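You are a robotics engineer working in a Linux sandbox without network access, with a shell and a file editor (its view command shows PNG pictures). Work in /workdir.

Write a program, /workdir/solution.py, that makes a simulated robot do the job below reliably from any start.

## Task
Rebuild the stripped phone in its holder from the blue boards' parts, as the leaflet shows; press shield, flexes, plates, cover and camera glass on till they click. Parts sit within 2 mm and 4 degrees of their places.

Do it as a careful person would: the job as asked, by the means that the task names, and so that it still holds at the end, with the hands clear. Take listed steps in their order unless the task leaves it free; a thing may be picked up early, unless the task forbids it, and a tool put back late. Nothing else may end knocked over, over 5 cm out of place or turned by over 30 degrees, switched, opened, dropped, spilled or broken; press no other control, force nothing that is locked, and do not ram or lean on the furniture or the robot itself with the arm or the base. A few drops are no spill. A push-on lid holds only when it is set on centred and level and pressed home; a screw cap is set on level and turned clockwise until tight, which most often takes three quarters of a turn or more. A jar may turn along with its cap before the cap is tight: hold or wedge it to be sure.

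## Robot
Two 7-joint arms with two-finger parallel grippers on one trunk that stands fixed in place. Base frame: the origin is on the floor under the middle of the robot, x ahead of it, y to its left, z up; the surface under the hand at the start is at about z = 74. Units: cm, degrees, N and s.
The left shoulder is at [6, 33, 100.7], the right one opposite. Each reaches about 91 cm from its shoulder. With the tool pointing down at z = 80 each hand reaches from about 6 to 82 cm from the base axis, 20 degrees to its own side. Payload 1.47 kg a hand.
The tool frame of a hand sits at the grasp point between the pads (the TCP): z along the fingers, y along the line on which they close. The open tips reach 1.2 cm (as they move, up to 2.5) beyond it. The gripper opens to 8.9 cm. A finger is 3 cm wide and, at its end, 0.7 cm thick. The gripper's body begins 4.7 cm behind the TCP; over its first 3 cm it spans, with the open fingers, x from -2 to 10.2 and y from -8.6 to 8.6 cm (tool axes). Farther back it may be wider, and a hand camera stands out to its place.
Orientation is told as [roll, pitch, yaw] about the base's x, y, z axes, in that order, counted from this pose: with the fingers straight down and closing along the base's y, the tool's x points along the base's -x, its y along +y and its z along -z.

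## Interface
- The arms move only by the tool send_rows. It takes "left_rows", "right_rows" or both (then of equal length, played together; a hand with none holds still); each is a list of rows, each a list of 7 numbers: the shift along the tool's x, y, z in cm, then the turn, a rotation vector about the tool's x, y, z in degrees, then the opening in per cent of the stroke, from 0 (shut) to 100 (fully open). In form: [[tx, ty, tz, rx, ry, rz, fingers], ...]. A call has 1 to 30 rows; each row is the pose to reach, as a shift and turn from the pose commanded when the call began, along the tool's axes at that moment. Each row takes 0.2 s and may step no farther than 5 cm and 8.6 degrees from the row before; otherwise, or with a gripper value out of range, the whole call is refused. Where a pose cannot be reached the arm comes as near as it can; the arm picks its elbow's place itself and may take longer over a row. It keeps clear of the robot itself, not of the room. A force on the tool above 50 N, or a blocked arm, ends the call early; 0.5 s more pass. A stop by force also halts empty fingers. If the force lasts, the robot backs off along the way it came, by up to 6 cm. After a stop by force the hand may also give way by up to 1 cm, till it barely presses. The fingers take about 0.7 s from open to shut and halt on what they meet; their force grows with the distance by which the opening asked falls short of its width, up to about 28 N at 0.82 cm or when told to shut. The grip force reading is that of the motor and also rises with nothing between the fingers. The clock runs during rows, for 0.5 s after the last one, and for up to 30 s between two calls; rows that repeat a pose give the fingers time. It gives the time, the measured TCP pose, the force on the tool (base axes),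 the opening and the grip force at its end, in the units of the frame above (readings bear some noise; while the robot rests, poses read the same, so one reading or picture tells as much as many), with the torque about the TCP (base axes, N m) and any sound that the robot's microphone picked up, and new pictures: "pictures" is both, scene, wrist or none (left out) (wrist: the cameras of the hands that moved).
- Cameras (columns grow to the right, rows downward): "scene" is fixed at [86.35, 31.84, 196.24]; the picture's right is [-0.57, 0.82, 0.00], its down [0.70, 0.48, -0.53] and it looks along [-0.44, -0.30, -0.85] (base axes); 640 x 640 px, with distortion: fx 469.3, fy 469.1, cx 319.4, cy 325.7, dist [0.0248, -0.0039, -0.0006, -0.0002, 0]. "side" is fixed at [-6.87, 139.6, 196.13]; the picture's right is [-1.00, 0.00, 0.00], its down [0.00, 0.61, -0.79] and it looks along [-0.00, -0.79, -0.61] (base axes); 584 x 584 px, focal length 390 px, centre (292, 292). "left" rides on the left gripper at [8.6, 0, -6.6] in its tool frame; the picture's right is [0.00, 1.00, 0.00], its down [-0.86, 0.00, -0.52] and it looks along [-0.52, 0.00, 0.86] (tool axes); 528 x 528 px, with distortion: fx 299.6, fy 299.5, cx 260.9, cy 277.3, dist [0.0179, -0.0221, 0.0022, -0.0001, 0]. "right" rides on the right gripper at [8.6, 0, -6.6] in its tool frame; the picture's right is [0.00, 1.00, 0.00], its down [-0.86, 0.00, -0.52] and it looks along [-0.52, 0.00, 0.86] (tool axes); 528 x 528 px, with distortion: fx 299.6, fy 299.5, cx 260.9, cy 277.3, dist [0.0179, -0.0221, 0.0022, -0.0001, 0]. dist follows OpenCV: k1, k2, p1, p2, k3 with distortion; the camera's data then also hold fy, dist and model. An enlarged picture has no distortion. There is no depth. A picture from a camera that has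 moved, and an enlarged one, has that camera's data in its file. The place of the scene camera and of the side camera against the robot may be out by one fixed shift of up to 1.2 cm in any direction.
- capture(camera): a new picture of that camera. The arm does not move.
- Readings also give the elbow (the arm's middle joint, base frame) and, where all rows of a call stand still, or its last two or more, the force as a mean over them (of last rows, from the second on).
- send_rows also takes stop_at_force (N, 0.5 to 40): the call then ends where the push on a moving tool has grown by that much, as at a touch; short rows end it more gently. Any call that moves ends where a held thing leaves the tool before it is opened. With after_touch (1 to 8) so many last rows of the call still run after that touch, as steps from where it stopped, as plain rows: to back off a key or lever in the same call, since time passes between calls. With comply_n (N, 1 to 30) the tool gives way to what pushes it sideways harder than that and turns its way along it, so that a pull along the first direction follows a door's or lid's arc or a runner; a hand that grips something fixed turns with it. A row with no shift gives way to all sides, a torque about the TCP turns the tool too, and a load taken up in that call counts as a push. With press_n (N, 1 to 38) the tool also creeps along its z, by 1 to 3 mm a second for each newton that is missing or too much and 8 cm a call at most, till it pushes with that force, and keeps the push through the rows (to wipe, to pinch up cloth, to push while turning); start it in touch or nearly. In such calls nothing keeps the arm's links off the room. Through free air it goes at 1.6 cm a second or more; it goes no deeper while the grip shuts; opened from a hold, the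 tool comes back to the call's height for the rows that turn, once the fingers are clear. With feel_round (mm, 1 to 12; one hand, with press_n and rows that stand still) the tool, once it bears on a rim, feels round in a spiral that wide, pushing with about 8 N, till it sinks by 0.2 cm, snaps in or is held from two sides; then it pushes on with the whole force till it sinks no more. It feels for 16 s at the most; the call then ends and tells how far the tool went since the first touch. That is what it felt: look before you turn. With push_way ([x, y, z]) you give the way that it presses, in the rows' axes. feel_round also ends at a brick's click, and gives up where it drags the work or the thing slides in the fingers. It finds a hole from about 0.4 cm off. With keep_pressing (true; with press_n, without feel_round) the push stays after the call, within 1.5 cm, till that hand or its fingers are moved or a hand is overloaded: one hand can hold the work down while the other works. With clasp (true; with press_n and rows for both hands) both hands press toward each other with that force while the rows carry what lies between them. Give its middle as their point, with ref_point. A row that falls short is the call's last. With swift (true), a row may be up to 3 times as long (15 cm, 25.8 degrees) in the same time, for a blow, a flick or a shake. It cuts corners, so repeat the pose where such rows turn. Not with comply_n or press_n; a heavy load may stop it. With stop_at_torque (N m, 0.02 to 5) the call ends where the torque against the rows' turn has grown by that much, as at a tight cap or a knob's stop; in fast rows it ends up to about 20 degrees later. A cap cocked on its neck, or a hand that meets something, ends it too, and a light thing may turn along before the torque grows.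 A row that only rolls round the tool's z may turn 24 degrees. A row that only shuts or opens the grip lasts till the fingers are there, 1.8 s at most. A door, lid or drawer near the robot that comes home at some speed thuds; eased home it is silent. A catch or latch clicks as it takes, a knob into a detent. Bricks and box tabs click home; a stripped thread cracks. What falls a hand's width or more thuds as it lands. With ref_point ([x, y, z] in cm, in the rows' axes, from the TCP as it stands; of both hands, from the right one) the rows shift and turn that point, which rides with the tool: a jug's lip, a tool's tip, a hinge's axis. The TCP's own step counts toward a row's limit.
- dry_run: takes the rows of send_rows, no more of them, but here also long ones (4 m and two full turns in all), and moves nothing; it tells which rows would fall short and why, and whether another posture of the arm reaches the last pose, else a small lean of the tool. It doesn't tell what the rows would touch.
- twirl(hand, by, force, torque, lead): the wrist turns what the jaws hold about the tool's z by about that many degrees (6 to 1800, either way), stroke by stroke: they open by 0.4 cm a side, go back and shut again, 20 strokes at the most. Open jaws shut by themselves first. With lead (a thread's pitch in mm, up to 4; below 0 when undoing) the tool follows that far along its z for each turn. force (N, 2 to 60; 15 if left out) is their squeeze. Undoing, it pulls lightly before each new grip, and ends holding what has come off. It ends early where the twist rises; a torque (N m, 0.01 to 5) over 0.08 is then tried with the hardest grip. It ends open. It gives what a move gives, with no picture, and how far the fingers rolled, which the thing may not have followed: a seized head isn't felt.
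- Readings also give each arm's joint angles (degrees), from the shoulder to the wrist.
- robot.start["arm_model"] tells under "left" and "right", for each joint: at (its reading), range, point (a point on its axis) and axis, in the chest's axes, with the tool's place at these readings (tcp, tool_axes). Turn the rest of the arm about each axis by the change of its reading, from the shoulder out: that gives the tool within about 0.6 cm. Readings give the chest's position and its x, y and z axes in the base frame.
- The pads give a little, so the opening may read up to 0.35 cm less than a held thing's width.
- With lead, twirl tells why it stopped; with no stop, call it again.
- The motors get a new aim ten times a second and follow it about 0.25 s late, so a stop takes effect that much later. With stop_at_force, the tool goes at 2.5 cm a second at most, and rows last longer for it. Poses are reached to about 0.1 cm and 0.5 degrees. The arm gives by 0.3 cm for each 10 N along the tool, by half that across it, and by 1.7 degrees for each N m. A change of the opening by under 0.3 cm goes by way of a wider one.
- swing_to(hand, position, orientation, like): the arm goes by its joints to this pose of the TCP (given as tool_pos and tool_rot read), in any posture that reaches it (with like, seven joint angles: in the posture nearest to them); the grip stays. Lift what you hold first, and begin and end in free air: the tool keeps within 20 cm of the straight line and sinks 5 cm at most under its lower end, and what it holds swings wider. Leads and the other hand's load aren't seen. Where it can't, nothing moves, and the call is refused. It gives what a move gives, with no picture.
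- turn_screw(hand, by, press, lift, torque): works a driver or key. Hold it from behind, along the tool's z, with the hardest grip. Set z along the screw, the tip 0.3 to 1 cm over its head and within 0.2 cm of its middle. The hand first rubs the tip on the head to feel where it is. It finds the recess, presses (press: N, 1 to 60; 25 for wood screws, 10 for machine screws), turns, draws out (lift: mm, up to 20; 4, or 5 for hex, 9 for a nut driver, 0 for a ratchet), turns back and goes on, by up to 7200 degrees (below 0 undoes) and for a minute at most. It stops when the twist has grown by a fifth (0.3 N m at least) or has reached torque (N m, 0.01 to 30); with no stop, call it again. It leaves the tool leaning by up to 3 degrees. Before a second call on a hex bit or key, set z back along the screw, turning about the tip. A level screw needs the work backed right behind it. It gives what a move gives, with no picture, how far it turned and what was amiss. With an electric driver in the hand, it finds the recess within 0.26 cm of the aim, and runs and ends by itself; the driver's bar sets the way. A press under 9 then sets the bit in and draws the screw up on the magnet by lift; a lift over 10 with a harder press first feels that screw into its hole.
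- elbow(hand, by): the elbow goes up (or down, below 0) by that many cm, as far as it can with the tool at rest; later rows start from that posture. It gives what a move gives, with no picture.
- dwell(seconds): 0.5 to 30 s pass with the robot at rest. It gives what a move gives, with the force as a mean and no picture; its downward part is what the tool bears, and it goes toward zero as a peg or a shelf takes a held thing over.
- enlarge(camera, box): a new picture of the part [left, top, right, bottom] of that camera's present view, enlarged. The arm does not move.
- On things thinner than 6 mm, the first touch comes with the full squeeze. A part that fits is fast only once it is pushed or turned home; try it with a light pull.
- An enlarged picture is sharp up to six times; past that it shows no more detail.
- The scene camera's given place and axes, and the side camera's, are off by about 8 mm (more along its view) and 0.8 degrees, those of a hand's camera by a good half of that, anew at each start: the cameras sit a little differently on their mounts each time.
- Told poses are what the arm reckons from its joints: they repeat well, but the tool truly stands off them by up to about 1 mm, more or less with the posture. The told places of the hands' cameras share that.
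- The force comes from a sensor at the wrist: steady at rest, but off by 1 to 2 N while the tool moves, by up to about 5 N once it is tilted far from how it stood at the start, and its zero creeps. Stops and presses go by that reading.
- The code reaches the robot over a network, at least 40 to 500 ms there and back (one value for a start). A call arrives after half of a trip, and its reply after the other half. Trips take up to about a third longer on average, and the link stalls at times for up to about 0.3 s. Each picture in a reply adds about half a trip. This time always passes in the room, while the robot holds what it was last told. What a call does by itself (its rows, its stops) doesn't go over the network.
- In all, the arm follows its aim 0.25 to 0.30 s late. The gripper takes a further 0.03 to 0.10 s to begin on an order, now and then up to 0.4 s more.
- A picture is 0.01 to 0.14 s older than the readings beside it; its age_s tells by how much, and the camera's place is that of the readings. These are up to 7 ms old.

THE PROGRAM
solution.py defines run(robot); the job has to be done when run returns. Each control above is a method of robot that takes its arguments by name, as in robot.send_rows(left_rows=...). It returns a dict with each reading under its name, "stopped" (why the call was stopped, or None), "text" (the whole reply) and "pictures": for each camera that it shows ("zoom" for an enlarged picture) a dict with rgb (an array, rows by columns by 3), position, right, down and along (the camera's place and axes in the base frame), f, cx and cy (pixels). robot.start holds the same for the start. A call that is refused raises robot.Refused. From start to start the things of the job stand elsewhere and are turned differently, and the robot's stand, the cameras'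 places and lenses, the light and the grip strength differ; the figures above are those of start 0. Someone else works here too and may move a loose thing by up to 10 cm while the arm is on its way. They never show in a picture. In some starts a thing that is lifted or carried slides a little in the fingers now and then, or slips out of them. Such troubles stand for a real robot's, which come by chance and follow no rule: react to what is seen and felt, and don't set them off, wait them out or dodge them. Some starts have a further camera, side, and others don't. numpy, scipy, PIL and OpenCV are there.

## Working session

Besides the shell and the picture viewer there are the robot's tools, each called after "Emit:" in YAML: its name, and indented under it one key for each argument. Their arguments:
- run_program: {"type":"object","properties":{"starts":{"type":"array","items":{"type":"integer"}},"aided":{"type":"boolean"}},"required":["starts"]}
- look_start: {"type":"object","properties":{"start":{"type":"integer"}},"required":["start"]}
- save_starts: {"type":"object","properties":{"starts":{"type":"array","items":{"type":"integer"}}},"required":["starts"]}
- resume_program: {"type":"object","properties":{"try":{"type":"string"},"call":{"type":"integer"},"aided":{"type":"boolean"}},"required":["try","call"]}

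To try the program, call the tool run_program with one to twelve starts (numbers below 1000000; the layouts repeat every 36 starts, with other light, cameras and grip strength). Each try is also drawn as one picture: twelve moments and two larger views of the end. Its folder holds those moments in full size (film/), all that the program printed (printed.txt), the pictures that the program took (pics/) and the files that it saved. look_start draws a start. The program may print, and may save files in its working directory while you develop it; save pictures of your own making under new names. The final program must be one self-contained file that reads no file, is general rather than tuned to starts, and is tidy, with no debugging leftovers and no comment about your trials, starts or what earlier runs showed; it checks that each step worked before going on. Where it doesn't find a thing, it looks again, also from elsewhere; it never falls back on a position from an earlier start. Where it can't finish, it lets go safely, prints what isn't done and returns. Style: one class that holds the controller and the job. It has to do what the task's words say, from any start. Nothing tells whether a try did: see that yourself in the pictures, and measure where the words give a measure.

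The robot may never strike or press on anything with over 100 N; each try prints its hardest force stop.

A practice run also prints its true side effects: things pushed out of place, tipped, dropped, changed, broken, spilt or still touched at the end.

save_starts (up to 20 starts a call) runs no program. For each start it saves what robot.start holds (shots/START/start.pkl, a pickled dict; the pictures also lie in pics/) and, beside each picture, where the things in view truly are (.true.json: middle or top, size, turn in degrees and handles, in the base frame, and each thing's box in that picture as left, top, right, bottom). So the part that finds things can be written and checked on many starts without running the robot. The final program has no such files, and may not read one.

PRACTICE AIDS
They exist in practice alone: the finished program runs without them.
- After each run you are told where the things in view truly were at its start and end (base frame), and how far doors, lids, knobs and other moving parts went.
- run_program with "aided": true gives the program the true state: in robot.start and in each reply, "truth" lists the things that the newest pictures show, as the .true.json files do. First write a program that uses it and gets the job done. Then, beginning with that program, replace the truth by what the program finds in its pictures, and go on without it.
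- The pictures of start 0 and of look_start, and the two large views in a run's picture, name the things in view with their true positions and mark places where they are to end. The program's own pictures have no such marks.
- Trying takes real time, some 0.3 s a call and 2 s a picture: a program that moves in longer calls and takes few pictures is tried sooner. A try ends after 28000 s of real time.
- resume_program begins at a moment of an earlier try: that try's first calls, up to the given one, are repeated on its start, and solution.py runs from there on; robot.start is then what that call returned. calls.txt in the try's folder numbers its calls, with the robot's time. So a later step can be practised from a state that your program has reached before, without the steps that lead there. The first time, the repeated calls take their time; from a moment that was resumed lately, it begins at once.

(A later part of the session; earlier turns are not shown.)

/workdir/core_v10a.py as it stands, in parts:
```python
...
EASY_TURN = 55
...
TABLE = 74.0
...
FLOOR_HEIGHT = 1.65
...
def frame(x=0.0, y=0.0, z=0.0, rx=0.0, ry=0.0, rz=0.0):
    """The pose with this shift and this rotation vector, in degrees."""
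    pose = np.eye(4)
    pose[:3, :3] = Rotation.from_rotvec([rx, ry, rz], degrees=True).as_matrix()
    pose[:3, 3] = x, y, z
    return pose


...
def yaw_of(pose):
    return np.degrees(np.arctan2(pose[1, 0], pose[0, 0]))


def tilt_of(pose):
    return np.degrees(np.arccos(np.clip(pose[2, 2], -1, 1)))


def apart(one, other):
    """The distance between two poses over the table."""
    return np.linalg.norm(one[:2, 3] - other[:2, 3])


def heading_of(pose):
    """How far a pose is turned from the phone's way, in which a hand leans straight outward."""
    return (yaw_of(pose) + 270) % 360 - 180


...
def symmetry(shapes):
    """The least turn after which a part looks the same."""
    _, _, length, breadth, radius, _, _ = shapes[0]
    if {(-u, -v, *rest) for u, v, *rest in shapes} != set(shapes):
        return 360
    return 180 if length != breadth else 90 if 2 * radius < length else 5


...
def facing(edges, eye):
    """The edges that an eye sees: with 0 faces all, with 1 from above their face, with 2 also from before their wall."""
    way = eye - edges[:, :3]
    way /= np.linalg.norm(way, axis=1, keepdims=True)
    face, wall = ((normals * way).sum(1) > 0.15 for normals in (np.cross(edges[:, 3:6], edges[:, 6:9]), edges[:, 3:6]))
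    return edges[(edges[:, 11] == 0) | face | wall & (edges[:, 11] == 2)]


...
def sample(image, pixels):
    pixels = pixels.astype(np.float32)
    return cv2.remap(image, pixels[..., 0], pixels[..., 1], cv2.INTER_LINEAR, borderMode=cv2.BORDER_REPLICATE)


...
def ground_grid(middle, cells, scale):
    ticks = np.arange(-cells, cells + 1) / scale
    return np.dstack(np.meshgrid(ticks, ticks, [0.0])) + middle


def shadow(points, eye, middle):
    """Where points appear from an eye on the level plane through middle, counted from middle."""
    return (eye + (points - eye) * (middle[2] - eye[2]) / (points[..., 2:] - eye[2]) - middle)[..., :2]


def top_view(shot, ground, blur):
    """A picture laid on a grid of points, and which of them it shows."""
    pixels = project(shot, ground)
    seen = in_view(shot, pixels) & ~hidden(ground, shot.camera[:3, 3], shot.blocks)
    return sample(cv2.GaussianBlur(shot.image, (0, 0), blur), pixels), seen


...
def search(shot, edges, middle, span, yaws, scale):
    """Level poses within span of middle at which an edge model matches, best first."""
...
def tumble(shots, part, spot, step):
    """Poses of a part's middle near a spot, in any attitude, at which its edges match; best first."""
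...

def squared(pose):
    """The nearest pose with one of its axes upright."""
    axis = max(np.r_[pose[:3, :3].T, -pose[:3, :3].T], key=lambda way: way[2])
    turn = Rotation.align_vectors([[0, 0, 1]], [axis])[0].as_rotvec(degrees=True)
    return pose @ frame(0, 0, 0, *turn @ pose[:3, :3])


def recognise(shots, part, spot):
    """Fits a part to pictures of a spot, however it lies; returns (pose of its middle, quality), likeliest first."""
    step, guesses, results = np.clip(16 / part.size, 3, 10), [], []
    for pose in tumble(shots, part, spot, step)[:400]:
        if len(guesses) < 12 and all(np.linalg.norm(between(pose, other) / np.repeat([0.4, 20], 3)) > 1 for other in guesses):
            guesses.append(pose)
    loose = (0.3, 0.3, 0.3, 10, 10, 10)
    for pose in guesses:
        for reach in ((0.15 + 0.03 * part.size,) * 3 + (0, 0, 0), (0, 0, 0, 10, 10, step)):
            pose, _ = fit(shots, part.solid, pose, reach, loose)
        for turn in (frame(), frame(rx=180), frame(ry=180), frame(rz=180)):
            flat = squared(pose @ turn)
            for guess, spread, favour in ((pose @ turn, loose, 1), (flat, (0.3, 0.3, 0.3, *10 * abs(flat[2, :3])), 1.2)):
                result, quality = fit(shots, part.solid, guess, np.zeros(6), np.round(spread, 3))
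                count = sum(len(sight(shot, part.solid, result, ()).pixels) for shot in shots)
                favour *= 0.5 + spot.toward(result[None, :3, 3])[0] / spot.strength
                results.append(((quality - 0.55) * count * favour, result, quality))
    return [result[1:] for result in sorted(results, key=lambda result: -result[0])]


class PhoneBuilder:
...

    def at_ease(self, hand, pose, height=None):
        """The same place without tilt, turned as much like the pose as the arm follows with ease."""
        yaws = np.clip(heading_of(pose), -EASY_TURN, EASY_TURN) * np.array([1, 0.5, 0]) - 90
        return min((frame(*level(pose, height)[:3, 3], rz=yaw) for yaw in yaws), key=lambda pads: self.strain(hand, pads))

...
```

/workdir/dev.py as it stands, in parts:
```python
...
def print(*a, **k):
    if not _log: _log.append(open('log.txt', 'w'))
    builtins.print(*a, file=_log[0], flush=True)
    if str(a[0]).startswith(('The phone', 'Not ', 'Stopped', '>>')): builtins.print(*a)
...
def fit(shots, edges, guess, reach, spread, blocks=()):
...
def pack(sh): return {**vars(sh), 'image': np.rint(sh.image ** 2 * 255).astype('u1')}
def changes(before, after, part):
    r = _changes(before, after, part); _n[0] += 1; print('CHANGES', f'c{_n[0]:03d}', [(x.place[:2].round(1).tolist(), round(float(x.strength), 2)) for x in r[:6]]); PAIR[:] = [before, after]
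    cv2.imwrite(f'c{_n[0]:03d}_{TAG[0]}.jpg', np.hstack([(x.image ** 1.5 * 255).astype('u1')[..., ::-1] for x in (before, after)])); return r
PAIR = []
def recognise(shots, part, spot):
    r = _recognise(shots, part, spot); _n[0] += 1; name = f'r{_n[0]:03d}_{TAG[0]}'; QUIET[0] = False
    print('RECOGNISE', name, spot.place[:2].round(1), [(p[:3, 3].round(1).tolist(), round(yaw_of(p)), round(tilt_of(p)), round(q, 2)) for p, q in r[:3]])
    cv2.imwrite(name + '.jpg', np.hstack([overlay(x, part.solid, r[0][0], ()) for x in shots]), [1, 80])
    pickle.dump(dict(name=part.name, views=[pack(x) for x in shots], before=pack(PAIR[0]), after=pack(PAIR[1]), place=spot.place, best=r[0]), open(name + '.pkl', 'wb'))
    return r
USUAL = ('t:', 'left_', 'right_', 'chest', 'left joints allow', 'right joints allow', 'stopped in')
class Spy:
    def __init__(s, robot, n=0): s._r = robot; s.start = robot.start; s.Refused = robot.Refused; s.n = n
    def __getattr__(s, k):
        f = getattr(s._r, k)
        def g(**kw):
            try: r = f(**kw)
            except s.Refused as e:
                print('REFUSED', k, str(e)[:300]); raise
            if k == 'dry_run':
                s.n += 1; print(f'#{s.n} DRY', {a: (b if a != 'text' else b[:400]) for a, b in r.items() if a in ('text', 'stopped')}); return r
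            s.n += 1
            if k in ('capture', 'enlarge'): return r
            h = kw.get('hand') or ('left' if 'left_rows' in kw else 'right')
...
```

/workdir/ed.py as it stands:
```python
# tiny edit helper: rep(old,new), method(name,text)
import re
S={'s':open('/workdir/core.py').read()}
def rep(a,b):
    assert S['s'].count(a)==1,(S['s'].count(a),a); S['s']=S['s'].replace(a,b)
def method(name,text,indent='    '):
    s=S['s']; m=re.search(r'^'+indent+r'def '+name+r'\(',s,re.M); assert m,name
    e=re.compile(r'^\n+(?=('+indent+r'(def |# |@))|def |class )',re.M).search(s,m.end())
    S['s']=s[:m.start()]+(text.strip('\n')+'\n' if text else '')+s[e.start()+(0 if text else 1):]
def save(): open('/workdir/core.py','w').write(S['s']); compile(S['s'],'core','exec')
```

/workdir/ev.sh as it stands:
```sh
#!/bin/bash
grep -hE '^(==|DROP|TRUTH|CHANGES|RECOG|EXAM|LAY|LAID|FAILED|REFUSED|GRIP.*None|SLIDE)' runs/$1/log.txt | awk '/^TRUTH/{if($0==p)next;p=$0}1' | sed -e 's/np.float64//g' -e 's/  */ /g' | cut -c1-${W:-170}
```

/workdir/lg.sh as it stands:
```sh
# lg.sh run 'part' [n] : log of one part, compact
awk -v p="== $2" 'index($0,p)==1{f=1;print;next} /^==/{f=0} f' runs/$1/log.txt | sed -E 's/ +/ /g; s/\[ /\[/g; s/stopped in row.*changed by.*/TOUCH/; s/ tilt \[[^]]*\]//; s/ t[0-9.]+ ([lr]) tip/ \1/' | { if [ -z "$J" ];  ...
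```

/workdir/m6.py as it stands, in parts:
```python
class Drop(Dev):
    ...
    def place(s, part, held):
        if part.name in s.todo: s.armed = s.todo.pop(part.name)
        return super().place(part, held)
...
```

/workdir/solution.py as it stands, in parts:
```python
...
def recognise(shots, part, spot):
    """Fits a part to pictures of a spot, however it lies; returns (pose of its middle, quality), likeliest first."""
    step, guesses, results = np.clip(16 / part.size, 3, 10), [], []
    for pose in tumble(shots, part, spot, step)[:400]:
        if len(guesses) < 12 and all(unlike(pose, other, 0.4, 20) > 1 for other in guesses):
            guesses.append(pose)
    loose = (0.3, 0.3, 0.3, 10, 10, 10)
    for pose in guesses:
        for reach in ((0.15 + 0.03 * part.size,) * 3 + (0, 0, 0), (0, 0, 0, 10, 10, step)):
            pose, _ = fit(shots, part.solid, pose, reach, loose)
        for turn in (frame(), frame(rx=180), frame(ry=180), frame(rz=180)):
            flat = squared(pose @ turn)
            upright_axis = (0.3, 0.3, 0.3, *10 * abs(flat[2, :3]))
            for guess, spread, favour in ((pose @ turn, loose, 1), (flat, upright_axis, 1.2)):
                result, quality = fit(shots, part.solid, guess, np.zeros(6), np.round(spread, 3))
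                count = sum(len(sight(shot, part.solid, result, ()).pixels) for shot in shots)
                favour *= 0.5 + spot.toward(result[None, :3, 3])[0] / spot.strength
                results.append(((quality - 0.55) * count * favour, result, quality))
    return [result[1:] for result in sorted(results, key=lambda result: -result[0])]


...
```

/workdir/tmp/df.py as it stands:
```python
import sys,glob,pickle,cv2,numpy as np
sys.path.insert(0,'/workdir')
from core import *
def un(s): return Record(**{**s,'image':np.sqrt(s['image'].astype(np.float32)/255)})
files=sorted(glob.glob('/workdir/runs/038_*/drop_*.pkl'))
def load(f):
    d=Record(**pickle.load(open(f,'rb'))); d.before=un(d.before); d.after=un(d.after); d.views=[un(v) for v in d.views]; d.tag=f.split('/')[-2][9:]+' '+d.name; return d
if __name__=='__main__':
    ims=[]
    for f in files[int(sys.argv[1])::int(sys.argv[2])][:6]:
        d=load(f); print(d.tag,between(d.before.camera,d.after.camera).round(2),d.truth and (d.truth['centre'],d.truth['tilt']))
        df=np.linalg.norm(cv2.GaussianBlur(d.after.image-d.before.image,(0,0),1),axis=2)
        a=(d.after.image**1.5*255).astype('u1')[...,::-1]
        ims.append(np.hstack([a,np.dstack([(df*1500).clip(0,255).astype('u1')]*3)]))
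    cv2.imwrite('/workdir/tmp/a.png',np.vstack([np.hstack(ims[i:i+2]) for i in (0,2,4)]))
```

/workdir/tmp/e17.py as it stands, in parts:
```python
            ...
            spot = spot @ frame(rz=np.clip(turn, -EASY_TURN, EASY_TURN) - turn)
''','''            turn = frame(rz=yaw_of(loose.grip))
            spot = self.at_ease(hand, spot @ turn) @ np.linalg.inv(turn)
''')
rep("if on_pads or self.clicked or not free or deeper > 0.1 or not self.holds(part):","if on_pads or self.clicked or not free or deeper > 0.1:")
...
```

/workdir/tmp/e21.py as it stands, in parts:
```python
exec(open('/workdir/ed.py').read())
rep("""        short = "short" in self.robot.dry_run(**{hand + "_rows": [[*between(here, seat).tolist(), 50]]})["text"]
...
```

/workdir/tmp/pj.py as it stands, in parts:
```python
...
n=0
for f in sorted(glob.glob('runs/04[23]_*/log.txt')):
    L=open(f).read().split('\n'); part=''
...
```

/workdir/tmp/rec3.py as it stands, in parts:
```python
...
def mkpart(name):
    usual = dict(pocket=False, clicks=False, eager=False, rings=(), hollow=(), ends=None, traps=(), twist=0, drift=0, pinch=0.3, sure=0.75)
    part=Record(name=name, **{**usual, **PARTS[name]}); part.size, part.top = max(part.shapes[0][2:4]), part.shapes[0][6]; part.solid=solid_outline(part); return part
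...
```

```bash
cd /workdir; cp core.py core_v12.py; ./ev.sh 044_start13 | sed -n '/== dock plate/,$p'; echo; ./ev.sh 044_start15 | sed -n '/== dock plate/,/== board pl/p'; echo; ./ev.sh 044_start16 | sed -n '/== board plate/,/== back/p'; echo;  ./ev.sh 044_start12 | sed -n '/== back/,$p' | head -40
```

```text
== dock plate: state 689 t=1225.6
DROP dock plate 0.66 0 [69.627 6.637 77.405]
CHANGES c120 [([70.0, 23.8], 0.78), ([70.1, 11.3], 0.6)]
RECOGNISE r121_dock_plate [70.1 11.3] [([72.6, 11.1, 75.6], 164, 90, 0.5), ([72.6, 11.1, 75.6], -23, 90, 0.5), ([72.9, 10.1, 74.8], 119, 118, 0.35)]
EXAMINED dock plate cpu 9
TRUTH [69.8, 11.2, 76.5] -86.0 4
RECOGNISE r122_dock_plate [70. 23.8] [([70.9, 23.7, 74.7], 101, 159, 0.41), ([70.9, 23.7, 74.7], -79, 159, 0.41), ([70.9, 23.8, 74.5], -78, 149, 0.41)]
EXAMINED dock plate cpu 8
CHANGES c133 [([61.3, -9.6], 0.89), ([69.1, 8.8], 0.87), ([69.9, 23.7], 0.78), ([61.0, 28.6], 0.75), ([62.7, 22.9], 0.48), ([55.5, 20.3], 0.44)]
RECOGNISE r134_dock_plate [69.9 23.7] [([70.9, 23.8, 74.5], -78, 148, 0.44), ([70.9, 23.8, 74.5], 102, 148, 0.44), ([70.9, 23.7, 74.7], -79, 160, 0.41)]
EXAMINED dock plate cpu 9
CHANGES c135 [([61.5, -10.8], 0.88), ([69.0, 8.3], 0.87), ([70.2, 23.2], 0.81), ([61.9, -20.6], 0.74), ([55.1, 19.9], 0.51), ([62.7, 22.0], 0.49)]
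RECOGNISE r136_dock_plate [70.2 23.2] [([70.9, 23.7, 75.3], -80, 156, 0.4), ([70.9, 23.7, 75.3], 100, 156, 0.4), ([70.9, 23.7, 75.3], 100, 156, 0.39)]
EXAMINED dock plate cpu 9
RECOGNISE r137_dock_plate [49.6 21.6] [([51.6, 22.2, 75.0], 6, 115, 0.37), ([51.6, 22.2, 75.0], -175, 115, 0.36), ([51.5, 22.4, 75.3], -173, 118, 0.35)]
EXAMINED dock plate cpu 10
FAILED dock plate the dock plate is not found lying where it can be gripped

== dock plate: state 456 t=569.1
DROP dock plate 0.93 0 [74.458 -1.832 77.417]
CHANGES c090 [([73.7, 18.5], 0.77), ([74.7, 0.7], 0.49)]
RECOGNISE r091_dock_plate [74.7 0.7] [([77.3, 1.1, 75.5], 150, 116, 0.61), ([77.5, 1.0, 75.1], -27, 63, 0.6), ([77.3, 1.1, 75.5], -30, 116, 0.61)]
EXAMINED dock plate cpu 10
TRUTH [74.4, 0.6, 76.4] -89.0 0
RECOGNISE r092_dock_plate [73.7 18.5] [([74.7, 18.6, 74.5], -84, 148, 0.5), ([74.7, 18.6, 74.5], 96, 148, 0.5), ([74.7, 18.5, 74.7], -85, 157, 0.48)]
EXAMINED dock plate cpu 9
CHANGES c103 [([62.0, -15.3], 0.87), ([74.1, 3.2], 0.85), ([73.7, 18.5], 0.75), ([65.3, 24.3], 0.74), ([66.5, 18.6], 0.46), ([62.4, 16.9], 0.41)]
RECOGNISE r104_dock_plate [73.7 18.5] [([74.8, 18.6, 74.4], -83, 148, 0.53), ([74.8, 18.6, 74.4], 97, 148, 0.53), ([74.7, 18.4, 74.7], -85, 164, 0.47)]
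EXAMINED dock plate cpu 10
CHANGES c105 [([62.4, -14.9], 0.87), ([74.3, 3.2], 0.86), ([74.0, 18.6], 0.83), ([57.2, -23.8], 0.74), ([66.6, 18.6], 0.55), ([55.6, -16.3], 0.54)]
RECOGNISE r106_dock_plate [74. 18.6] [([74.8, 18.6, 74.5], -84, 148, 0.53), ([74.8, 18.6, 74.5], 96, 148, 0.51), ([74.7, 18.5, 74.7], 95, 162, 0.5)]
EXAMINED dock plate cpu 10
FAILED dock plate the dock plate is not found lying where it can be gripped
== board plate: state 546 t=718.7

== board plate: state 497 t=643.6
DROP board plate 0.23 0 [69.632 21.435 77.363]
CHANGES c093 [([70.1, 29.6], 0.74)]
RECOGNISE r094_board_plate [70.1 29.6] [([70.2, 29.5, 74.3], -4, 151, 0.3), ([70.2, 29.5, 74.3], 176, 151, 0.3), ([69.9, 29.7, 74.5], 178, 179, 0.28)]
EXAMINED board plate cpu 10
TRUTH [70.1, 25.7, 75.1] -91.0 15
CHANGES c102 [([55.6, -9.8], 0.85), ([68.9, 8.4], 0.84), ([70.0, 29.4], 0.75), ([70.5, 24.4], 0.73), ([63.3, 30.5], 0.71), ([63.7, 24.6], 0.42)]
RECOGNISE r103_board_plate [55.6 -9.8] [([56.0, -12.0, 74.5], -92, 165, 0.41), ([56.0, -12.0, 74.5], 88, 165, 0.41), ([56.0, -12.0, 74.5], 88, 165, 0.41)]
EXAMINED board plate cpu 9
RECOGNISE r104_board_plate [70. 29.4] [([70.8, 29.6, 75.1], 177, 156, 0.3), ([70.8, 29.6, 75.1], -3, 156, 0.3), ([70.1, 29.5, 75.5], -2, 149, 0.28)]
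EXAMINED board plate cpu 11
CHANGES c105 [([55.8, -12.0], 0.86), ([69.2, 8.0], 0.85), ([71.4, 23.6], 0.78), ([55.0, -21.8], 0.69), ([55.8, 23.6], 0.49)]
FAILED board plate the board plate is not found lying where it can be gripped
== back cover: state 568 t=761.9

== back cover: state 549 t=699.4
DROP back cover 0.37 0 [75.757 4.41 78.858]
CHANGES c102 [([78.7, -16.7], 0.68), ([75.9, -7.7], 0.66)]
RECOGNISE r103_back_cover [75.9 -7.7] [([76.3, -6.5, 75.5], -90, 10, 0.91), ([76.3, -6.5, 75.5], -90, 10, 0.91), ([76.3, -6.5, 75.5], -90, 10, 0.91)]
EXAMINED back cover (0.91, [76.33, -6.52, 75.04], -90, 10) (0.86, [76.19, -6.45, 75.94], -90, 170) cpu 21
TRUTH [76.2, -6.6, 75.5] -90.0 11
LAY back cover upright (13.6, 6.0) heading 0 tilt 10 grip [ 0. 0. 0.5 0. 0. 90. ] to -35 0
LAID True
LAY back cover upright (13.6, 6.0) heading -35 tilt 0 grip [ 0. 0. 0.5 0. 0. 90. ] to -35 0
LAID True
LAY back cover upright (13.6, 6.0) heading -35 tilt 0 grip [ 0. 0. 0.5 0. 0. 90. ] to -35 0
LAID True
LAY back cover upright (13.6, 6.0) heading -35 tilt 0 grip [ 0. 0. 0.5 0. 0. 90. ] to -35 0
LAID True
LAY back cover upright (13.6, 6.0) heading -35 tilt 0 grip [ 0. 0. 0.5 0. 0. 90. ] to -35 0
LAID True
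LAY back cover upright (13.6, 6.0) heading -35 tilt 0 grip [ 0. 0. 0.5 0. 0. 90. ] to -35 0
LAID True
LAY back cover upright (13.6, 6.0) heading -35 tilt 0 grip [ 0. 0. 0.5 0. 0. 90. ] to -35 0
LAID True
LAY back cover upright (13.6, 6.0) heading -35 tilt 0 grip [ 0. 0. 0.5 0. 0. 90. ] to -35 0
LAID True
LAY back cover upright (13.6, 6.0) heading -35 tilt 0 grip [ 0. 0. 0.5 0. 0. 90. ] to -35 0
LAID True
LAY back cover upright (13.6, 6.0) heading -35 tilt 0 grip [ 0. 0. 0.5 0. 0. 90. ] to -35 0
LAID True
LAY back cover upright (13.6, 6.0) heading -35 tilt 0 grip [ 0. 0. 0.5 0. 0. 90. ] to -35 0
LAID True
LAY back cover upright (13.6, 6.0) heading -35 tilt 0 grip [ 0. 0. 0.5 0. 0. 90. ] to -35 0
LAID True
LAY back cover upright (13.6, 6.0) heading -35 tilt 0 grip [ 0. 0. 0.5 0. 0. 90. ] to -35 0
LAID True
LAY back cover upright (13.6, 6.0) heading -35 tilt 0 grip [ 0. 0. 0.5 0. 0. 90. ] to -35 0
LAID True
LAY back cover upright (13.6, 6.0) heading -35 tilt 0 grip [ 0. 0. 0.5 0. 0. 90. ] to -35 0
LAID True
FAILED back cover the back cover does not go home
TRUTH [58.4, 8.5, 74.5] -124.0 0
```

```bash
cd /workdir; W=160 ./lg.sh 044_start12 'back cover' | sed -n '1,150p' | grep -v '^ fit.*q=0.[0-3]' | sed -n '10,110p'
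```

```text
#559 DRY {'stopped': None, 'text': 'every row is in reach'}
#560 r [81.037 -8.542 76.777] yaw -88.3 gap 0.99 0.1N F [0.5, -0.7, 0.1] 
#561 r [80.987 -8.495 75.757] yaw -88.3 gap 0.99 0.0N F [-0.1, -0.4, 0.4] 
#562 r [80.97 -8.483 75.809] yaw -88.3 gap 0.32 25.3N F [-0.1, -0.5, 0.3] 
#563 r [80.93 -8.513 78.849] yaw -88.3 gap 0.32 25.5N F [-0.1, -0.5, -0.1] 
GRIP back cover [-6.634 1.932 0.525]
#564 r [75.757 4.41 78.858] yaw -89.1 gap 0.55 0.1N F [0.0, -0.5, 0.4] 
DROP back cover 0.37 0 [75.757 4.41 78.858]
#565 r [75.722 4.4 84.937] yaw -89.1 gap 0.55 0.0N F [-0.1, -0.2, 0.4] 
#566 r [50.879 -3.321 97.956] yaw -89.8 gap 0.55 0.2N F [-0.1, -0.3, 0.1] 
#567 r [50.884 -3.322 98.019] yaw -89.8 gap 0.0 19.9N F [-0.4, -0.4, 0.3] 
CHANGES c102 [([78.7, -16.7], 0.68), ([75.9, -7.7], 0.66)]
#569 r [65.834 -12.776 88.099] yaw -89.9 gap 0.0 20.3N F [0.0, -0.6, -0.2] 
#570 r [65.834 -12.756 88.129] yaw -89.9 gap 0.0 20.1N F [0.1, -0.6, 0.2] 
#571 r [65.844 -12.756 88.139] yaw -89.9 gap 0.0 19.9N F [0.1, -0.6, 0.2] 
#573 r [58.854 -7.766 88.139] yaw -90.0 gap 0.0 19.9N F [-0.1, -0.3, 0.2] 
#574 r [58.864 -7.706 88.159] yaw -89.9 gap 0.0 20.0N F [0.0, -0.2, 0.4] 
#576 r [65.819 -2.756 88.129] yaw -89.9 gap 0.0 20.1N F [-0.5, -0.4, -0.3] 
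#577 r [65.834 -2.766 88.129] yaw -89.9 gap 0.0 20.6N F [-0.4, -0.4, -0.1] 
RECOGNISE r103_back_cover [75.9 -7.7] [([76.3, -6.5, 75.5], -90, 10, 0.91), ([76.3, -6.5, 75.5], -90, 10, 0.91), ([76.3, -6.5, 75.5], -90, 10, 0.91)]
EXAMINED back cover (0.91, [76.33, -6.52, 75.04], -90, 10) (0.86, [76.19, -6.45, 75.94], -90, 170) cpu 21
TRUTH [76.2, -6.6, 75.5] -90.0 11
CHOICE back cover (90, [0.0, 0.0, 0.5], 0) room 0.56 strain 0 part [76.33 -6.52 75.04] -90 10
TRUTH [76.2, -6.6, 75.5] -90.0 11
LAY back cover upright (13.6, 6.0) heading 0 tilt 10 grip [0. 0. 0.5 0. 0. 90. ] to -35 0
#579 r [76.302 -6.251 84.207] yaw 0.8 gap 0.0 19.5N F [-0.3, -0.4, 0.0] 
#580 r [76.255 -6.571 77.496] yaw 0.9 gap 6.72 0.0N F [0.0, -0.6, 0.5] 
#581 r [76.211 -6.557 77.365] yaw 1.0 gap 6.72 0.0N F [0.0, -0.7, 0.4] 
 fit f104_back_cover q=0.85 d=[0.146 -0.151 -0. -0. 0. 0.215] at [76.183 -6.673 75.023] -89.54
#583 r [76.051 -6.748 76.675] yaw 0.9 gap 6.72 0.0N F [0.0, -0.4, 0.4] 
#584 r [76.051 -6.777 75.595] yaw 1.0 gap 6.72 0.1N F [-0.1, -0.5, 0.2] 
#585 r [76.064 -6.653 75.503] yaw 0.9 gap 6.0 6.9N F [-0.2, -0.6, 0.6] 
#586 r [76.051 -6.634 78.812] yaw 0.9 gap 6.0 6.3N F [-0.3, -0.8, -0.2] 
GRIP back cover [0.014 -0.037 0.493]
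#587 r [58.465 8.472 79.471] yaw -35.4 gap 6.0 6.7N F [-0.5, -1.0, 0.0] 
#588 r [58.444 8.502 79.411] yaw -35.3 gap 6.0 6.5N F [-0.2, -0.6, 0.3] 
 fit f105_back_cover q=0.91 d=[-0.008 -0.037 0. -0. -0. 0.868] at [58.424 8.489 79.417] -34.39
TARGET [58.501 8.512 74.558]
#590 r [58.518 8.492 74.572] yaw -36.0 gap 6.0 6.5N F [0.1, -0.6, 0.3] 
#591 r [58.316 8.186 76.204] yaw -36.0 gap 7.96 0.1N F [-0.2, -0.3, 0.0] 
LAID True
#592 r [58.326 8.206 85.034] yaw -36.0 gap 7.96 0.0N F [0.2, -0.6, 0.4] 
#593 r [63.214 12.782 84.794] yaw -89.9 gap 7.96 0.2N F [0.2, -0.5, 0.1] 
#594 r [63.863 12.841 76.835] yaw -89.9 gap 0.97 0.0N F [-0.2, -0.9, -0.2] 
#595 r [63.863 12.821 76.835] yaw -89.9 gap 0.97 0.1N F [-0.1, -0.6, -0.1] 
 fit f106_back_cover q=0.89 d=[-0.074 -0.007 0. 0. 0. -0.252] at [58.518 8.564 74.064] -125.25
#597 r [58.506 8.554 75.926] yaw -107.6 gap 0.0 23.0N F [-0.1, -0.6, 0.5] 
#598 r [58.488 8.558 76.006] yaw -107.5 gap 0.0 22.5N F [-0.1, -0.6, 0.7] 
#599 r [58.498 8.578 74.916] yaw -107.5 gap 0.0 22.2N F [0.0, -0.1, 0.7] TOUCH
HEIGHT back cover -0.078
#600 r [58.478 8.508 76.236] yaw -107.5 gap 0.0 22.3N F [0.1, -0.5, 0.5] 
#601 r [63.954 12.824 76.82 ] yaw -90.5 gap 0.99 0.0N F [0.2, -0.5, 0.1] 
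#602 r [63.934 12.837 76.705] yaw -90.0 gap 0.99 0.0N F [-0.2, -0.6, 0.1] 
 fit f107_back_cover q=0.88 d=[-0.013 0.06 0. 0. 0. -0.008] at [58.575 8.54 73.986] -125.26
CHOICE back cover (90, [0.0, 0.0, 0.5], 0) room 0.68 strain 0 part [58.58 8.54 73.99] -125 0
TRUTH [76.2, -6.6, 75.5] -90.0 11
LAY back cover upright (13.6, 6.0) heading -35 tilt 0 grip [0. 0. 0.5 0. 0. 90. ] to -35 0
#604 r [63.954 12.807 84.945] yaw -90.0 gap 0.99 0.0N F [0.2, -0.5, 0.5] 
#605 r [58.821 8.726 84.084] yaw -35.1 gap 0.99 0.3N F [-0.5, -0.2, 0.1] 
#606 r [58.569 8.48 77.317] yaw -35.3 gap 6.72 0.1N F [-0.1, -0.4, 0.7] 
#607 r [58.512 8.433 77.398] yaw -35.3 gap 6.72 0.0N F [-0.4, -0.8, 0.1] 
 fit f108_back_cover q=0.69 d=[0.046 -0.062 0. 0. 0. 0.136] at [58.498 8.538 73.986] -125.12
 fit f109_back_cover q=0.92 d=[-0.054 0.022 -0.155 0. 0. -0.022] at [58.524 8.572 73.831] -125.28
#609 r [58.432 8.493 75.468] yaw -35.3 gap 6.72 0.1N F [0.0, -0.7, 0.3] 
#610 r [58.399 8.51 74.437] yaw -35.3 gap 6.72 0.0N F [-0.5, -0.7, 0.2] 
#611 r [58.502 8.606 74.362] yaw -35.3 gap 6.0 6.2N F [-0.1, -0.9, 0.2] 
#612 r [58.552 8.636 78.932] yaw -35.3 gap 6.0 6.5N F [0.1, -0.5, 0.2] 
GRIP back cover [-0.015 -0.038 0.531]
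#613 r [58.439 8.558 79.532] yaw -35.3 gap 6.0 7.2N F [-0.3, -1.0, 0.1] 
#614 r [58.429 8.568 79.512] yaw -35.3 gap 6.0 7.2N F [-0.1, -1.0, 0.1] 
 fit f110_back_cover q=0.88 d=[0.002 0.021 0. -0. -0. 0.15 ] at [58.433 8.572 79.481] -35.11
TARGET [58.476 8.495 74.595]
#616 r [58.486 8.515 74.591] yaw -35.3 gap 6.0 7.0N F [-0.1, -0.9, 0.1] 
#617 r [58.243 8.208 76.244] yaw -35.2 gap 7.96 0.1N F [-0.3, -0.5, 0.4] 
LAID True
#618 r [58.283 8.198 85.024] yaw -35.2 gap 7.96 0.2N F [-0.2, -0.4, 0.8] 
#619 r [63.261 12.88 84.804] yaw -89.8 gap 7.96 0.0N F [-0.3, -0.9, 0.4] 
#620 r [63.849 12.809 76.724] yaw -89.8 gap 0.99 0.1N F [-0.4, -0.3, 0.1] 
#621 r [63.849 12.799 76.734] yaw -89.8 gap 0.99 0.1N F [-0.3, -0.2, 0.2] 
 fit f111_back_cover q=0.90 d=[0.015 -0.013 0. 0. 0. -0.083] at [58.462 8.494 74.064] -125.08
#623 r [58.449 8.467 75.957] yaw -107.4 gap 0.0 22.8N F [0.0, -0.6, 0.5] 
#624 r [58.45 8.482 75.977] yaw -107.3 gap 0.0 22.6N F [0.0, -0.6, 0.5] 
#625 r [58.469 8.497 74.917] yaw -107.4 gap 0.0 22.2N F [-0.3, 0.0, 0.7] TOUCH
HEIGHT back cover -0.077
#626 r [58.48 8.502 76.197] yaw -107.3 gap 0.0 22.3N F [-0.5, -0.4, 0.1] 
#627 r [63.884 12.763 76.745] yaw -90.5 gap 0.99 0.0N F [-0.3, -0.6, 0.8] 
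#628 r [63.854 12.779 76.735] yaw -90.0 gap 0.99 0.1N F [0.2, -0.7, 0.6] 
 fit f112_back_cover q=0.88 d=[-0.014 0.005 0. 0. 0. -0.058] at [58.474 8.502 73.987] -125.14
CHOICE back cover (90, [0.0, 0.0, 0.5], 0) room 0.68 strain 0 part [58.47 8.5 73.99] -125 0
TRUTH [76.2, -6.6, 75.5] -90.0 11
LAY back cover upright (13.6, 6.0) heading -35 tilt 0 grip [0. 0. 0.5 0. 0. 90. ] to -35 0
#630 r [63.904 12.784 85.015] yaw -89.9 gap 0.99 0.1N F [-0.1, -0.3, 0.4] 
#631 r [58.717 8.814 84.205] yaw -35.1 gap 0.99 0.0N F [-0.3, -0.8, 0.3] 
#632 r [58.418 8.42 77.346] yaw -35.0 gap 6.72 0.0N F [0.1, -0.3, 0.5] 
#633 r [58.443 8.411 77.347] yaw -35.1 gap 6.72 0.2N F [0.0, -0.9, 0.2] 
 fit f113_back_cover q=0.73 d=[0.048 -0.031 0. 0. 0. 0.257] at [58.421 8.481 73.987] -124.88
 fit f114_back_cover q=0.93 d=[-0.032 0.014 -0.196 0. 0. -0.01 ] at [58.454 8.521 73.792] -125.15
#635 r [58.423 8.371 75.357] yaw -35.1 gap 6.72 0.1N F [0.1, -0.8, 0.5] 
#636 r [58.373 8.431 74.477] yaw -35.1 gap 6.72 0.1N F [-0.2, -0.7, 0.3] 
#637 r [58.43 8.516 74.33 ] yaw -35.1 gap 6.0 6.9N F [-0.1, -0.8, 0.2] 
#638 r [58.49 8.536 78.9 ] yaw -35.1 gap 6.0 7.1N F [-0.3, -0.4, 0.3] 
```

```bash
cd /workdir; cat tmp/rec3.py; python3 mont.py 1 1500 runs/044_start13/r121_dock_plate.jpg runs/044_start15/r091_dock_plate.jpg 2>&1 | tail -1; cat mont.py; ls runs/*/r[0-9]*.pkl | wc -l
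```

```text
import sys,time,os; os.environ['OMP_NUM_THREADS']=os.environ['OPENBLAS_NUM_THREADS']='1'
sys.path[:0]=['/workdir','/workdir/tmp']
from core import *
from df import files, load
from multiprocessing import Pool
cv2.setNumThreads(1)
def mkpart(name):
    usual = dict(pocket=False, clicks=False, eager=False, rings=(), hollow=(), ends=None, traps=(), twist=0, drift=0, pinch=0.3, sure=0.75)
    part=Record(name=name, **{**usual, **PARTS[name]}); part.size, part.top = max(part.shapes[0][2:4]), part.shapes[0][6]; part.solid=solid_outline(part); return part
def overlay(shot, edges, pose):
    im = np.ascontiguousarray((shot.image ** 1.5 * 255).astype('u1')[..., ::-1])
    for p in sight(shot, edges, pose, ()).pixels: cv2.circle(im, tuple(np.rint(p * 16).astype(int)), 20, (0, 0, 255), -1, cv2.LINE_AA, 4)
    return im
def one(f):
    d=load(f); part=mkpart(d.name)
    if not d.truth or (len(sys.argv)>1 and not any(a in d.tag for a in sys.argv[1:])): return
    T=np.array(d.truth['centre']); t0=time.time()
    c=changes(d.before,d.after,part)[:3]
    spot=min(c,key=lambda s:np.linalg.norm((s.place-T)[:2])) if c else None
    if spot is None or np.linalg.norm((spot.place-T)[:2])>5: return f'{d.tag} no spot',[],None
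    res=recognise(d.views[:2],part,spot); p,q=res[0]; t=time.time()-t0
    dy=(yaw_of(p)-d.truth['yaw']+90)%180-90 if part.shapes[0][2]==part.shapes[0][3] or all(s[:2]==(0,0) for s in part.shapes) or 'long' in d.name else (yaw_of(p)-d.truth['yaw']+180)%360-180
    if part.shapes[0][2]==part.shapes[0][3]: dy=(dy+45)%90-45
    if d.truth['tilt']>30 or 'motor' in d.name: dy=0
    bad=abs(tilt_of(p)-d.truth['tilt'])>8 or np.linalg.norm(p[:3,3]-T)>0.35 or q<.72 or abs(dy)>8
    ims=[]
    for v in d.views[:2]*int(bad):
        im=overlay(v,part.solid,p); c=project(v,T[None])[0]; r=int(im.shape[0]*(part.size+1.5)/max(part.size+5,8)/2)
        im=cv2.resize(cv2.getRectSubPix(im,(2*r,2*r),tuple(map(float,c))),(250,250),interpolation=cv2.INTER_AREA)
        cv2.putText(im,f"{d.tag[:14]} {d.truth['tilt']}/{tilt_of(p):.0f}",(3,14),0,.5,(0,255,255),1); ims.append(im)
    return bad and f"{d.tag:18s} true {d.truth['tilt']:3d} got {tilt_of(p):3.0f} q {q:.2f} dyaw {dy:.0f} err {(p[:3,3]-T).round(1)}",ims,(q,t,*(p[:3,3]-T))
if __name__=='__main__':
    R=[r for r in Pool(2).map(one,files,1) if r]; ims=sum((r[1] for r in R),[])
    for r in R:
        if r[0]: print(r[0])
    print(len(R),'\n',np.percentile([r[2] for r in R if r[2]],[0,10,50,90,100],axis=0).round(2))
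    cols=8; ims+=[ims[0]*0]*(-len(ims)%cols)
    cv2.imwrite('/workdir/tmp/a.png',np.vstack([np.hstack(ims[i:i+cols]) for i in range(0,len(ims),cols)]))
# python3 mont.py cols size files...
import sys,cv2,numpy as np,os
c,s=int(sys.argv[1]),int(sys.argv[2]); ims=[]
for f in [f for f in sys.argv[3:] if not f.endswith('.pkl')]:
    im=cv2.imread(f)
    for k in range(max(1,round(im.shape[1]/im.shape[0]))):
        w=im.shape[0]; a=cv2.resize(im[:,k*w:(k+1)*w] if im.shape[1]>=1.9*w else im,(s,s),interpolation=cv2.INTER_AREA); cv2.putText(a,os.path.basename(f)[:-4],(3,14),0,.5,(0,255,255),1); ims.append(a)
ims+=[ims[0]*0]*(-len(ims)%c)
cv2.imwrite('/workdir/tmp/a.png',np.vstack([np.hstack(ims[i:i+c]) for i in range(0,len(ims),c)]))
153
```

View /workdir/runs/044_start13/r121_dock_plate.jpg

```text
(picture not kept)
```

```bash
cd /workdir; nproc; cat > tmp/rec4.py <<'E'
import sys,time,os,glob,re,pickle; os.environ['OMP_NUM_THREADS']=os.environ['OPENBLAS_NUM_THREADS']='1'
sys.path[:0]=['/workdir','/workdir/tmp']
from core import *
from rec3 import mkpart
from multiprocessing import Pool
cv2.setNumThreads(1)
def unp(s): return Record(**{**s,'image':np.sqrt(s['image'].astype('f4')/255)})
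def load(f):
    d=pickle.load(open(f,'rb')); part=mkpart(d['name']); before,after=unp(d['before']),unp(d['after'])
    log=open(os.path.dirname(f)+'/log.txt').read(); i=log.index('RECOGNISE '+os.path.basename(f)[:-4]); m=re.match(r'.*\n.*\nTRUTH \[(.*?)\] (\S+) (\S+)',log[i:])
    T=(np.array(eval(m[1])),float(m[2]),float(m[3])) if m else None
    return Record(part=part,before=before,after=after,views=[unp(v) for v in d['views']],place=d['place'],T=T,best=d['best'])
def spot_of(d): return min(changes(d.before,d.after,d.part),key=lambda s:np.linalg.norm(s.place-d.place))
if __name__=='__main__':
  for f in sys.argv[1:]:
    d=load(f); sp=spot_of(d); print(f,d.T,sp.place,sp.strength)
    L=tumble(d.views,d.part,sp,np.clip(16/d.part.size,3,10))
    print([(i,p[:3,3].round(1).tolist(),round(yaw_of(p)),round(tilt_of(p))) for i,p in enumerate(L) if tilt_of(p)<20][:12])
    print([(i,p[:3,3].round(1).tolist(),round(yaw_of(p)),round(tilt_of(p))) for i,p in enumerate(L)][:12])
    print(fit(d.views,d.part.solid,frame(*d.T[0],rz=d.T[1]),(.3,.3,.3,0,0,0),(.3,.3,.3,10,10,10)))
E
python3 tmp/rec4.py runs/044_start13/r121_dock_plate.pkl runs/044_start15/r091_dock_plate.pkl
```

```text
2
runs/044_start13/r121_dock_plate.pkl (array([69.8, 11.2, 76.5]), -86.0, 4.0) [70.07261149 11.28844173 75.65      ] 0.6045235
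[(65, [69.9, 11.2, 76.7], -91, 0), (66, [69.8, 11.1, 76.2], -88, 15), (78, [68.0, 10.9, 76.2], 178, 15), (87, [68.1, 11.0, 75.6], -180, 15), (102, [69.8, 11.1, 76.2], -85, 15), (127, [67.9, 10.7, 76.7], -179, 0), (134, [68.0, 10.9, 76.2], -179, 15), (168, [69.4, 11.8, 77.2], 94, 15), (169, [69.8, 11.4, 76.2], -89, 15), (217, [69.8, 11.1, 76.2], -85, 0), (220, [69.8, 11.1, 76.2], -89, 15), (230, [70.0, 12.1, 76.2], 91, 0)]
[(0, [72.9, 10.4, 75.1], -40, 45), (1, [73.1, 10.9, 75.1], -26, 45), (2, [72.9, 10.4, 75.1], -37, 45), (3, [72.6, 10.3, 75.6], -44, 45), (4, [72.9, 10.2, 75.1], 142, 45), (5, [73.1, 10.7, 75.1], -30, 45), (6, [73.1, 10.7, 75.1], -33, 45), (7, [72.9, 10.2, 75.1], 149, 45), (8, [73.1, 10.9, 75.1], -22, 45), (9, [72.9, 10.2, 75.1], 138, 45), (10, [72.9, 10.2, 75.1], 145, 45), (11, [73.1, 10.7, 75.1], -18, 45)]
(array([[ 6.47005443e-02,  9.97822236e-01,  1.28306413e-02,
         6.97616429e+01],
       [-9.92387070e-01,  6.56877048e-02, -1.04177866e-01,
         1.12304250e+01],
       [-1.04793807e-01, -5.99259790e-03,  9.94475916e-01,
         7.63734634e+01],
       [ 0.00000000e+00,  0.00000000e+00,  0.00000000e+00,
         1.00000000e+00]]), 0.7655677655677655)
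runs/044_start15/r091_dock_plate.pkl (array([74.4,  0.6, 76.4]), -89.0, 0.0) [74.71981359  0.73699309 75.65      ] 0.48745653
[(60, [74.5, -1.8, 75.6], -85, 0), (69, [74.5, -1.8, 75.6], -89, 15), (70, [74.5, -1.8, 75.6], -88, 0), (71, [74.5, -1.8, 75.6], -85, 15), (75, [74.5, -1.8, 75.6], -84, 15), (88, [74.5, -1.8, 75.6], -88, 15), (94, [74.5, -1.8, 75.6], -85, 15), (95, [74.5, -1.9, 75.1], -85, 15), (103, [74.5, -1.8, 75.6], -89, 15), (116, [74.5, -1.8, 75.6], -87, 15), (117, [76.1, 2.9, 76.7], 3, 0), (119, [75.8, 2.9, 76.7], 0, 15)]
[(0, [77.7, 1.2, 75.6], 43, 45), (1, [77.7, 1.2, 75.6], 39, 45), (2, [77.7, 1.2, 75.6], 46, 45), (3, [77.7, 1.2, 75.6], 36, 45), (4, [77.7, 1.5, 75.6], 49, 45), (5, [77.4, 1.2, 76.2], 32, 45), (6, [77.5, 0.5, 75.6], -136, 45), (7, [77.8, 0.6, 75.1], -139, 45), (8, [76.5, 1.8, 77.2], -133, 45), (9, [76.8, 1.6, 76.7], 52, 45), (10, [77.5, 0.8, 75.1], 29, 45), (11, [76.5, 2.0, 77.2], -130, 45)]
(array([[ 1.94356046e-02,  9.99808736e-01,  2.17907783e-03,
         7.44076236e+01],
       [-9.99552128e-01,  1.94801282e-02, -2.27171216e-02,
         6.07018001e-01],
       [-2.27552253e-02, -1.73658089e-03,  9.99739558e-01,
         7.63079596e+01],
       [ 0.00000000e+00,  0.00000000e+00,  0.00000000e+00,
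         1.00000000e+00]]), 0.8424908424908425)
```

```bash
cd /workdir; cat > tmp/e22.py <<'E'
exec(open('/workdir/ed.py').read())
method('changes','''
def changes(before, after, part):
    """Spots of a part's size at which two pictures from one place differ, strongest first."""
    eye, size = after.camera[:3, 3], np.sqrt(np.prod(part.shapes[0][2:4]))
    middle = np.array([eye[0] + 13, eye[1], TABLE + FLOOR_HEIGHT])
    ground = ground_grid(middle, 280, 10)
    (old, seen), (new, still) = (top_view(shot, ground, 0.8) for shot in (before, after))
    old *= np.median((new / (old + 1e-3))[seen & still], axis=0)
    change = np.linalg.norm(np.maximum(new - cv2.dilate(old, None), cv2.erode(old, None) - new).clip(0), axis=2)
    rest = change / (change + 0.05) * (seen & still)
    whole, spots = cv2.GaussianBlur(rest, (0, 0), 3 * size), []

    def toward(points):
        return sample(whole, 10 * shadow(points, eye, middle)[None] + 280)[0]

    for _ in range(16):
        _, strength, _, (column, row) = cv2.minMaxLoc(cv2.GaussianBlur(rest, (0, 0), 3 * size))
        if strength < 0.25:
            break
        spots.append(Record(place=ground[row, column], eye=eye, strength=strength, toward=toward))
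        cv2.circle(rest, (column, row), int(5 * part.size) + 4, 0, -1)
    return spots
''','')
rep('''def squared(pose):''','''def lying_level(shot, part, spot, step):
    """Level poses of a part's middle in line with a spot, the best at each height."""
    edges, ray = facing(part.solid, np.array([0, 0, 100])), spot.eye - spot.place
    yaws, scale = np.arange(0, symmetry(part.shapes), step), np.clip(40 / part.size, 6, 20)
    places = [spot.place + ray * (height - spot.place[2]) / ray[2] for height in TABLE + np.arange(0.2, 3, 0.6)]
    return [search(shot, edges, place, 0.5 + 0.15 * part.size, yaws, scale)[0] for place in places]


def squared(pose):''')
rep("""        if len(guesses) < 12 and all(unlike""","""        if len(guesses) < 11 and all(unlike""")
rep("""    for pose in guesses:
        for reach in""","""    for pose in guesses + lying_level(shots[0], part, spot, step):
        for reach in""")
rep("""    def at_ease(self, hand, pose, height=None):
        \"\"\"The same place without tilt, turned as much like the pose as the arm follows with ease.\"\"\"
        yaws = np.clip(heading_of(pose), -EASY_TURN, EASY_TURN) * np.array([1, 0.5, 0]) - 90
""","""    def at_ease(self, hand, pose, height=None, limit=EASY_TURN):
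        \"\"\"The same place without tilt, turned as much like the pose as the arm follows with ease.\"\"\"
        yaws = np.clip(heading_of(pose), -limit, limit) * np.array([1, 0.5, 0]) - 90
""")
rep("""            turn = frame(rz=yaw_of(loose.grip))
            spot = self.at_ease(hand, spot @ turn) @ np.linalg.inv(turn)
""","""            turn, limit = frame(rz=yaw_of(loose.grip)), 90 if apart(loose.pose, spot) < 2 else EASY_TURN
            spot = self.at_ease(hand, spot @ turn, limit=limit) @ np.linalg.inv(turn)
""")
save()
E
python3 tmp/e22.py; grep -n "peaks(" core.py
cat > tmp/rec5.py <<'E'
import sys; sys.path[:0]=['/workdir','/workdir/tmp']
from rec4 import *
import core_v12 as old
def one(f):
    d=load(f)
    if d.T is None: return None
    a,b=(m(d.before,d.after,d.part)[:7] for m in (old.changes,changes))
    def rank(L):
        e=[np.linalg.norm((s.place-d.T[0])[:2]) for s in L]; 
        if not e: return None
        i=int(np.argmin(e)); return i,round(float(e[i]),1),round(float(L[i].strength),2),len(L)
    ra,rb=rank(a),rank(b)
    if ra!=rb and (ra is None or rb is None or ra[:2]!=rb[:2]): return f'{f[5:]} {ra} {rb}'
fs=sorted(glob.glob('runs/04[014]*/r[0-9]*.pkl'))
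for r in Pool(2).map(one,fs,1):
    if r: print(r)
print(len(fs))
E
time python3 tmp/rec5.py
```

```text
507:def peaks(score, width):
525:    return [frame(*ground[inner][cell], rz=yaws[turn[cell]]) for cell in peaks(np.max(scores, 0), scale + 1)[:4]]
040_start1/r091_main_camera.pkl (0, 0.8, 0.66, 2) (5, 0.8, 0.29, 7)
041_start1/r018_charging_coil.pkl (3, 2.9, 0.55, 7) (5, 2.9, 0.55, 7)
041_start1/r019_charging_coil.pkl (3, 2.9, 0.55, 7) (5, 2.9, 0.55, 7)
041_start1/r020_charging_coil.pkl (3, 2.9, 0.55, 7) (5, 2.9, 0.55, 7)
041_start1/r021_charging_coil.pkl (3, 2.9, 0.55, 7) (5, 2.9, 0.55, 7)
044_start0/r117_back_cover.pkl (1, 0.8, 0.69, 2) (1, 0.7, 0.68, 2)
044_start12/r103_back_cover.pkl (1, 1.2, 0.66, 2) (1, 1.9, 0.63, 2)
044_start13/r134_dock_plate.pkl (1, 2.5, 0.87, 7) (6, 1.9, 0.66, 7)
044_start13/r136_dock_plate.pkl (1, 3.0, 0.87, 7) (6, 1.5, 0.66, 7)
044_start13/r137_dock_plate.pkl (1, 3.0, 0.87, 7) (6, 1.5, 0.66, 7)
044_start15/r104_dock_plate.pkl (1, 2.6, 0.85, 7) (4, 1.7, 0.6, 7)
044_start15/r106_dock_plate.pkl (1, 2.6, 0.86, 7) (5, 1.7, 0.61, 7)
044_start16/r094_board_plate.pkl (0, 3.9, 0.74, 1) (1, 0.9, 0.69, 2)
044_start16/r103_board_plate.pkl (3, 1.3, 0.73, 7) (3, 1.6, 0.73, 7)
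044_start16/r104_board_plate.pkl (3, 1.3, 0.73, 7) (3, 1.6, 0.73, 7)
044_start2/r102_board_plate.pkl (1, 1.1, 0.6, 2) (1, 1.3, 0.57, 2)
044_start4/r124_back_cover.pkl (1, 2.7, 0.67, 2) (1, 2.4, 0.67, 2)
044_start5/r093_dock_plate.pkl (1, 0.5, 0.71, 2) (1, 1.4, 0.67, 3)
044_start6/r135_back_cover.pkl (1, 1.9, 0.67, 2) (1, 1.3, 0.66, 2)
101
real	1m28.031s
user	1m59.373s
sys	0m8.496s
```

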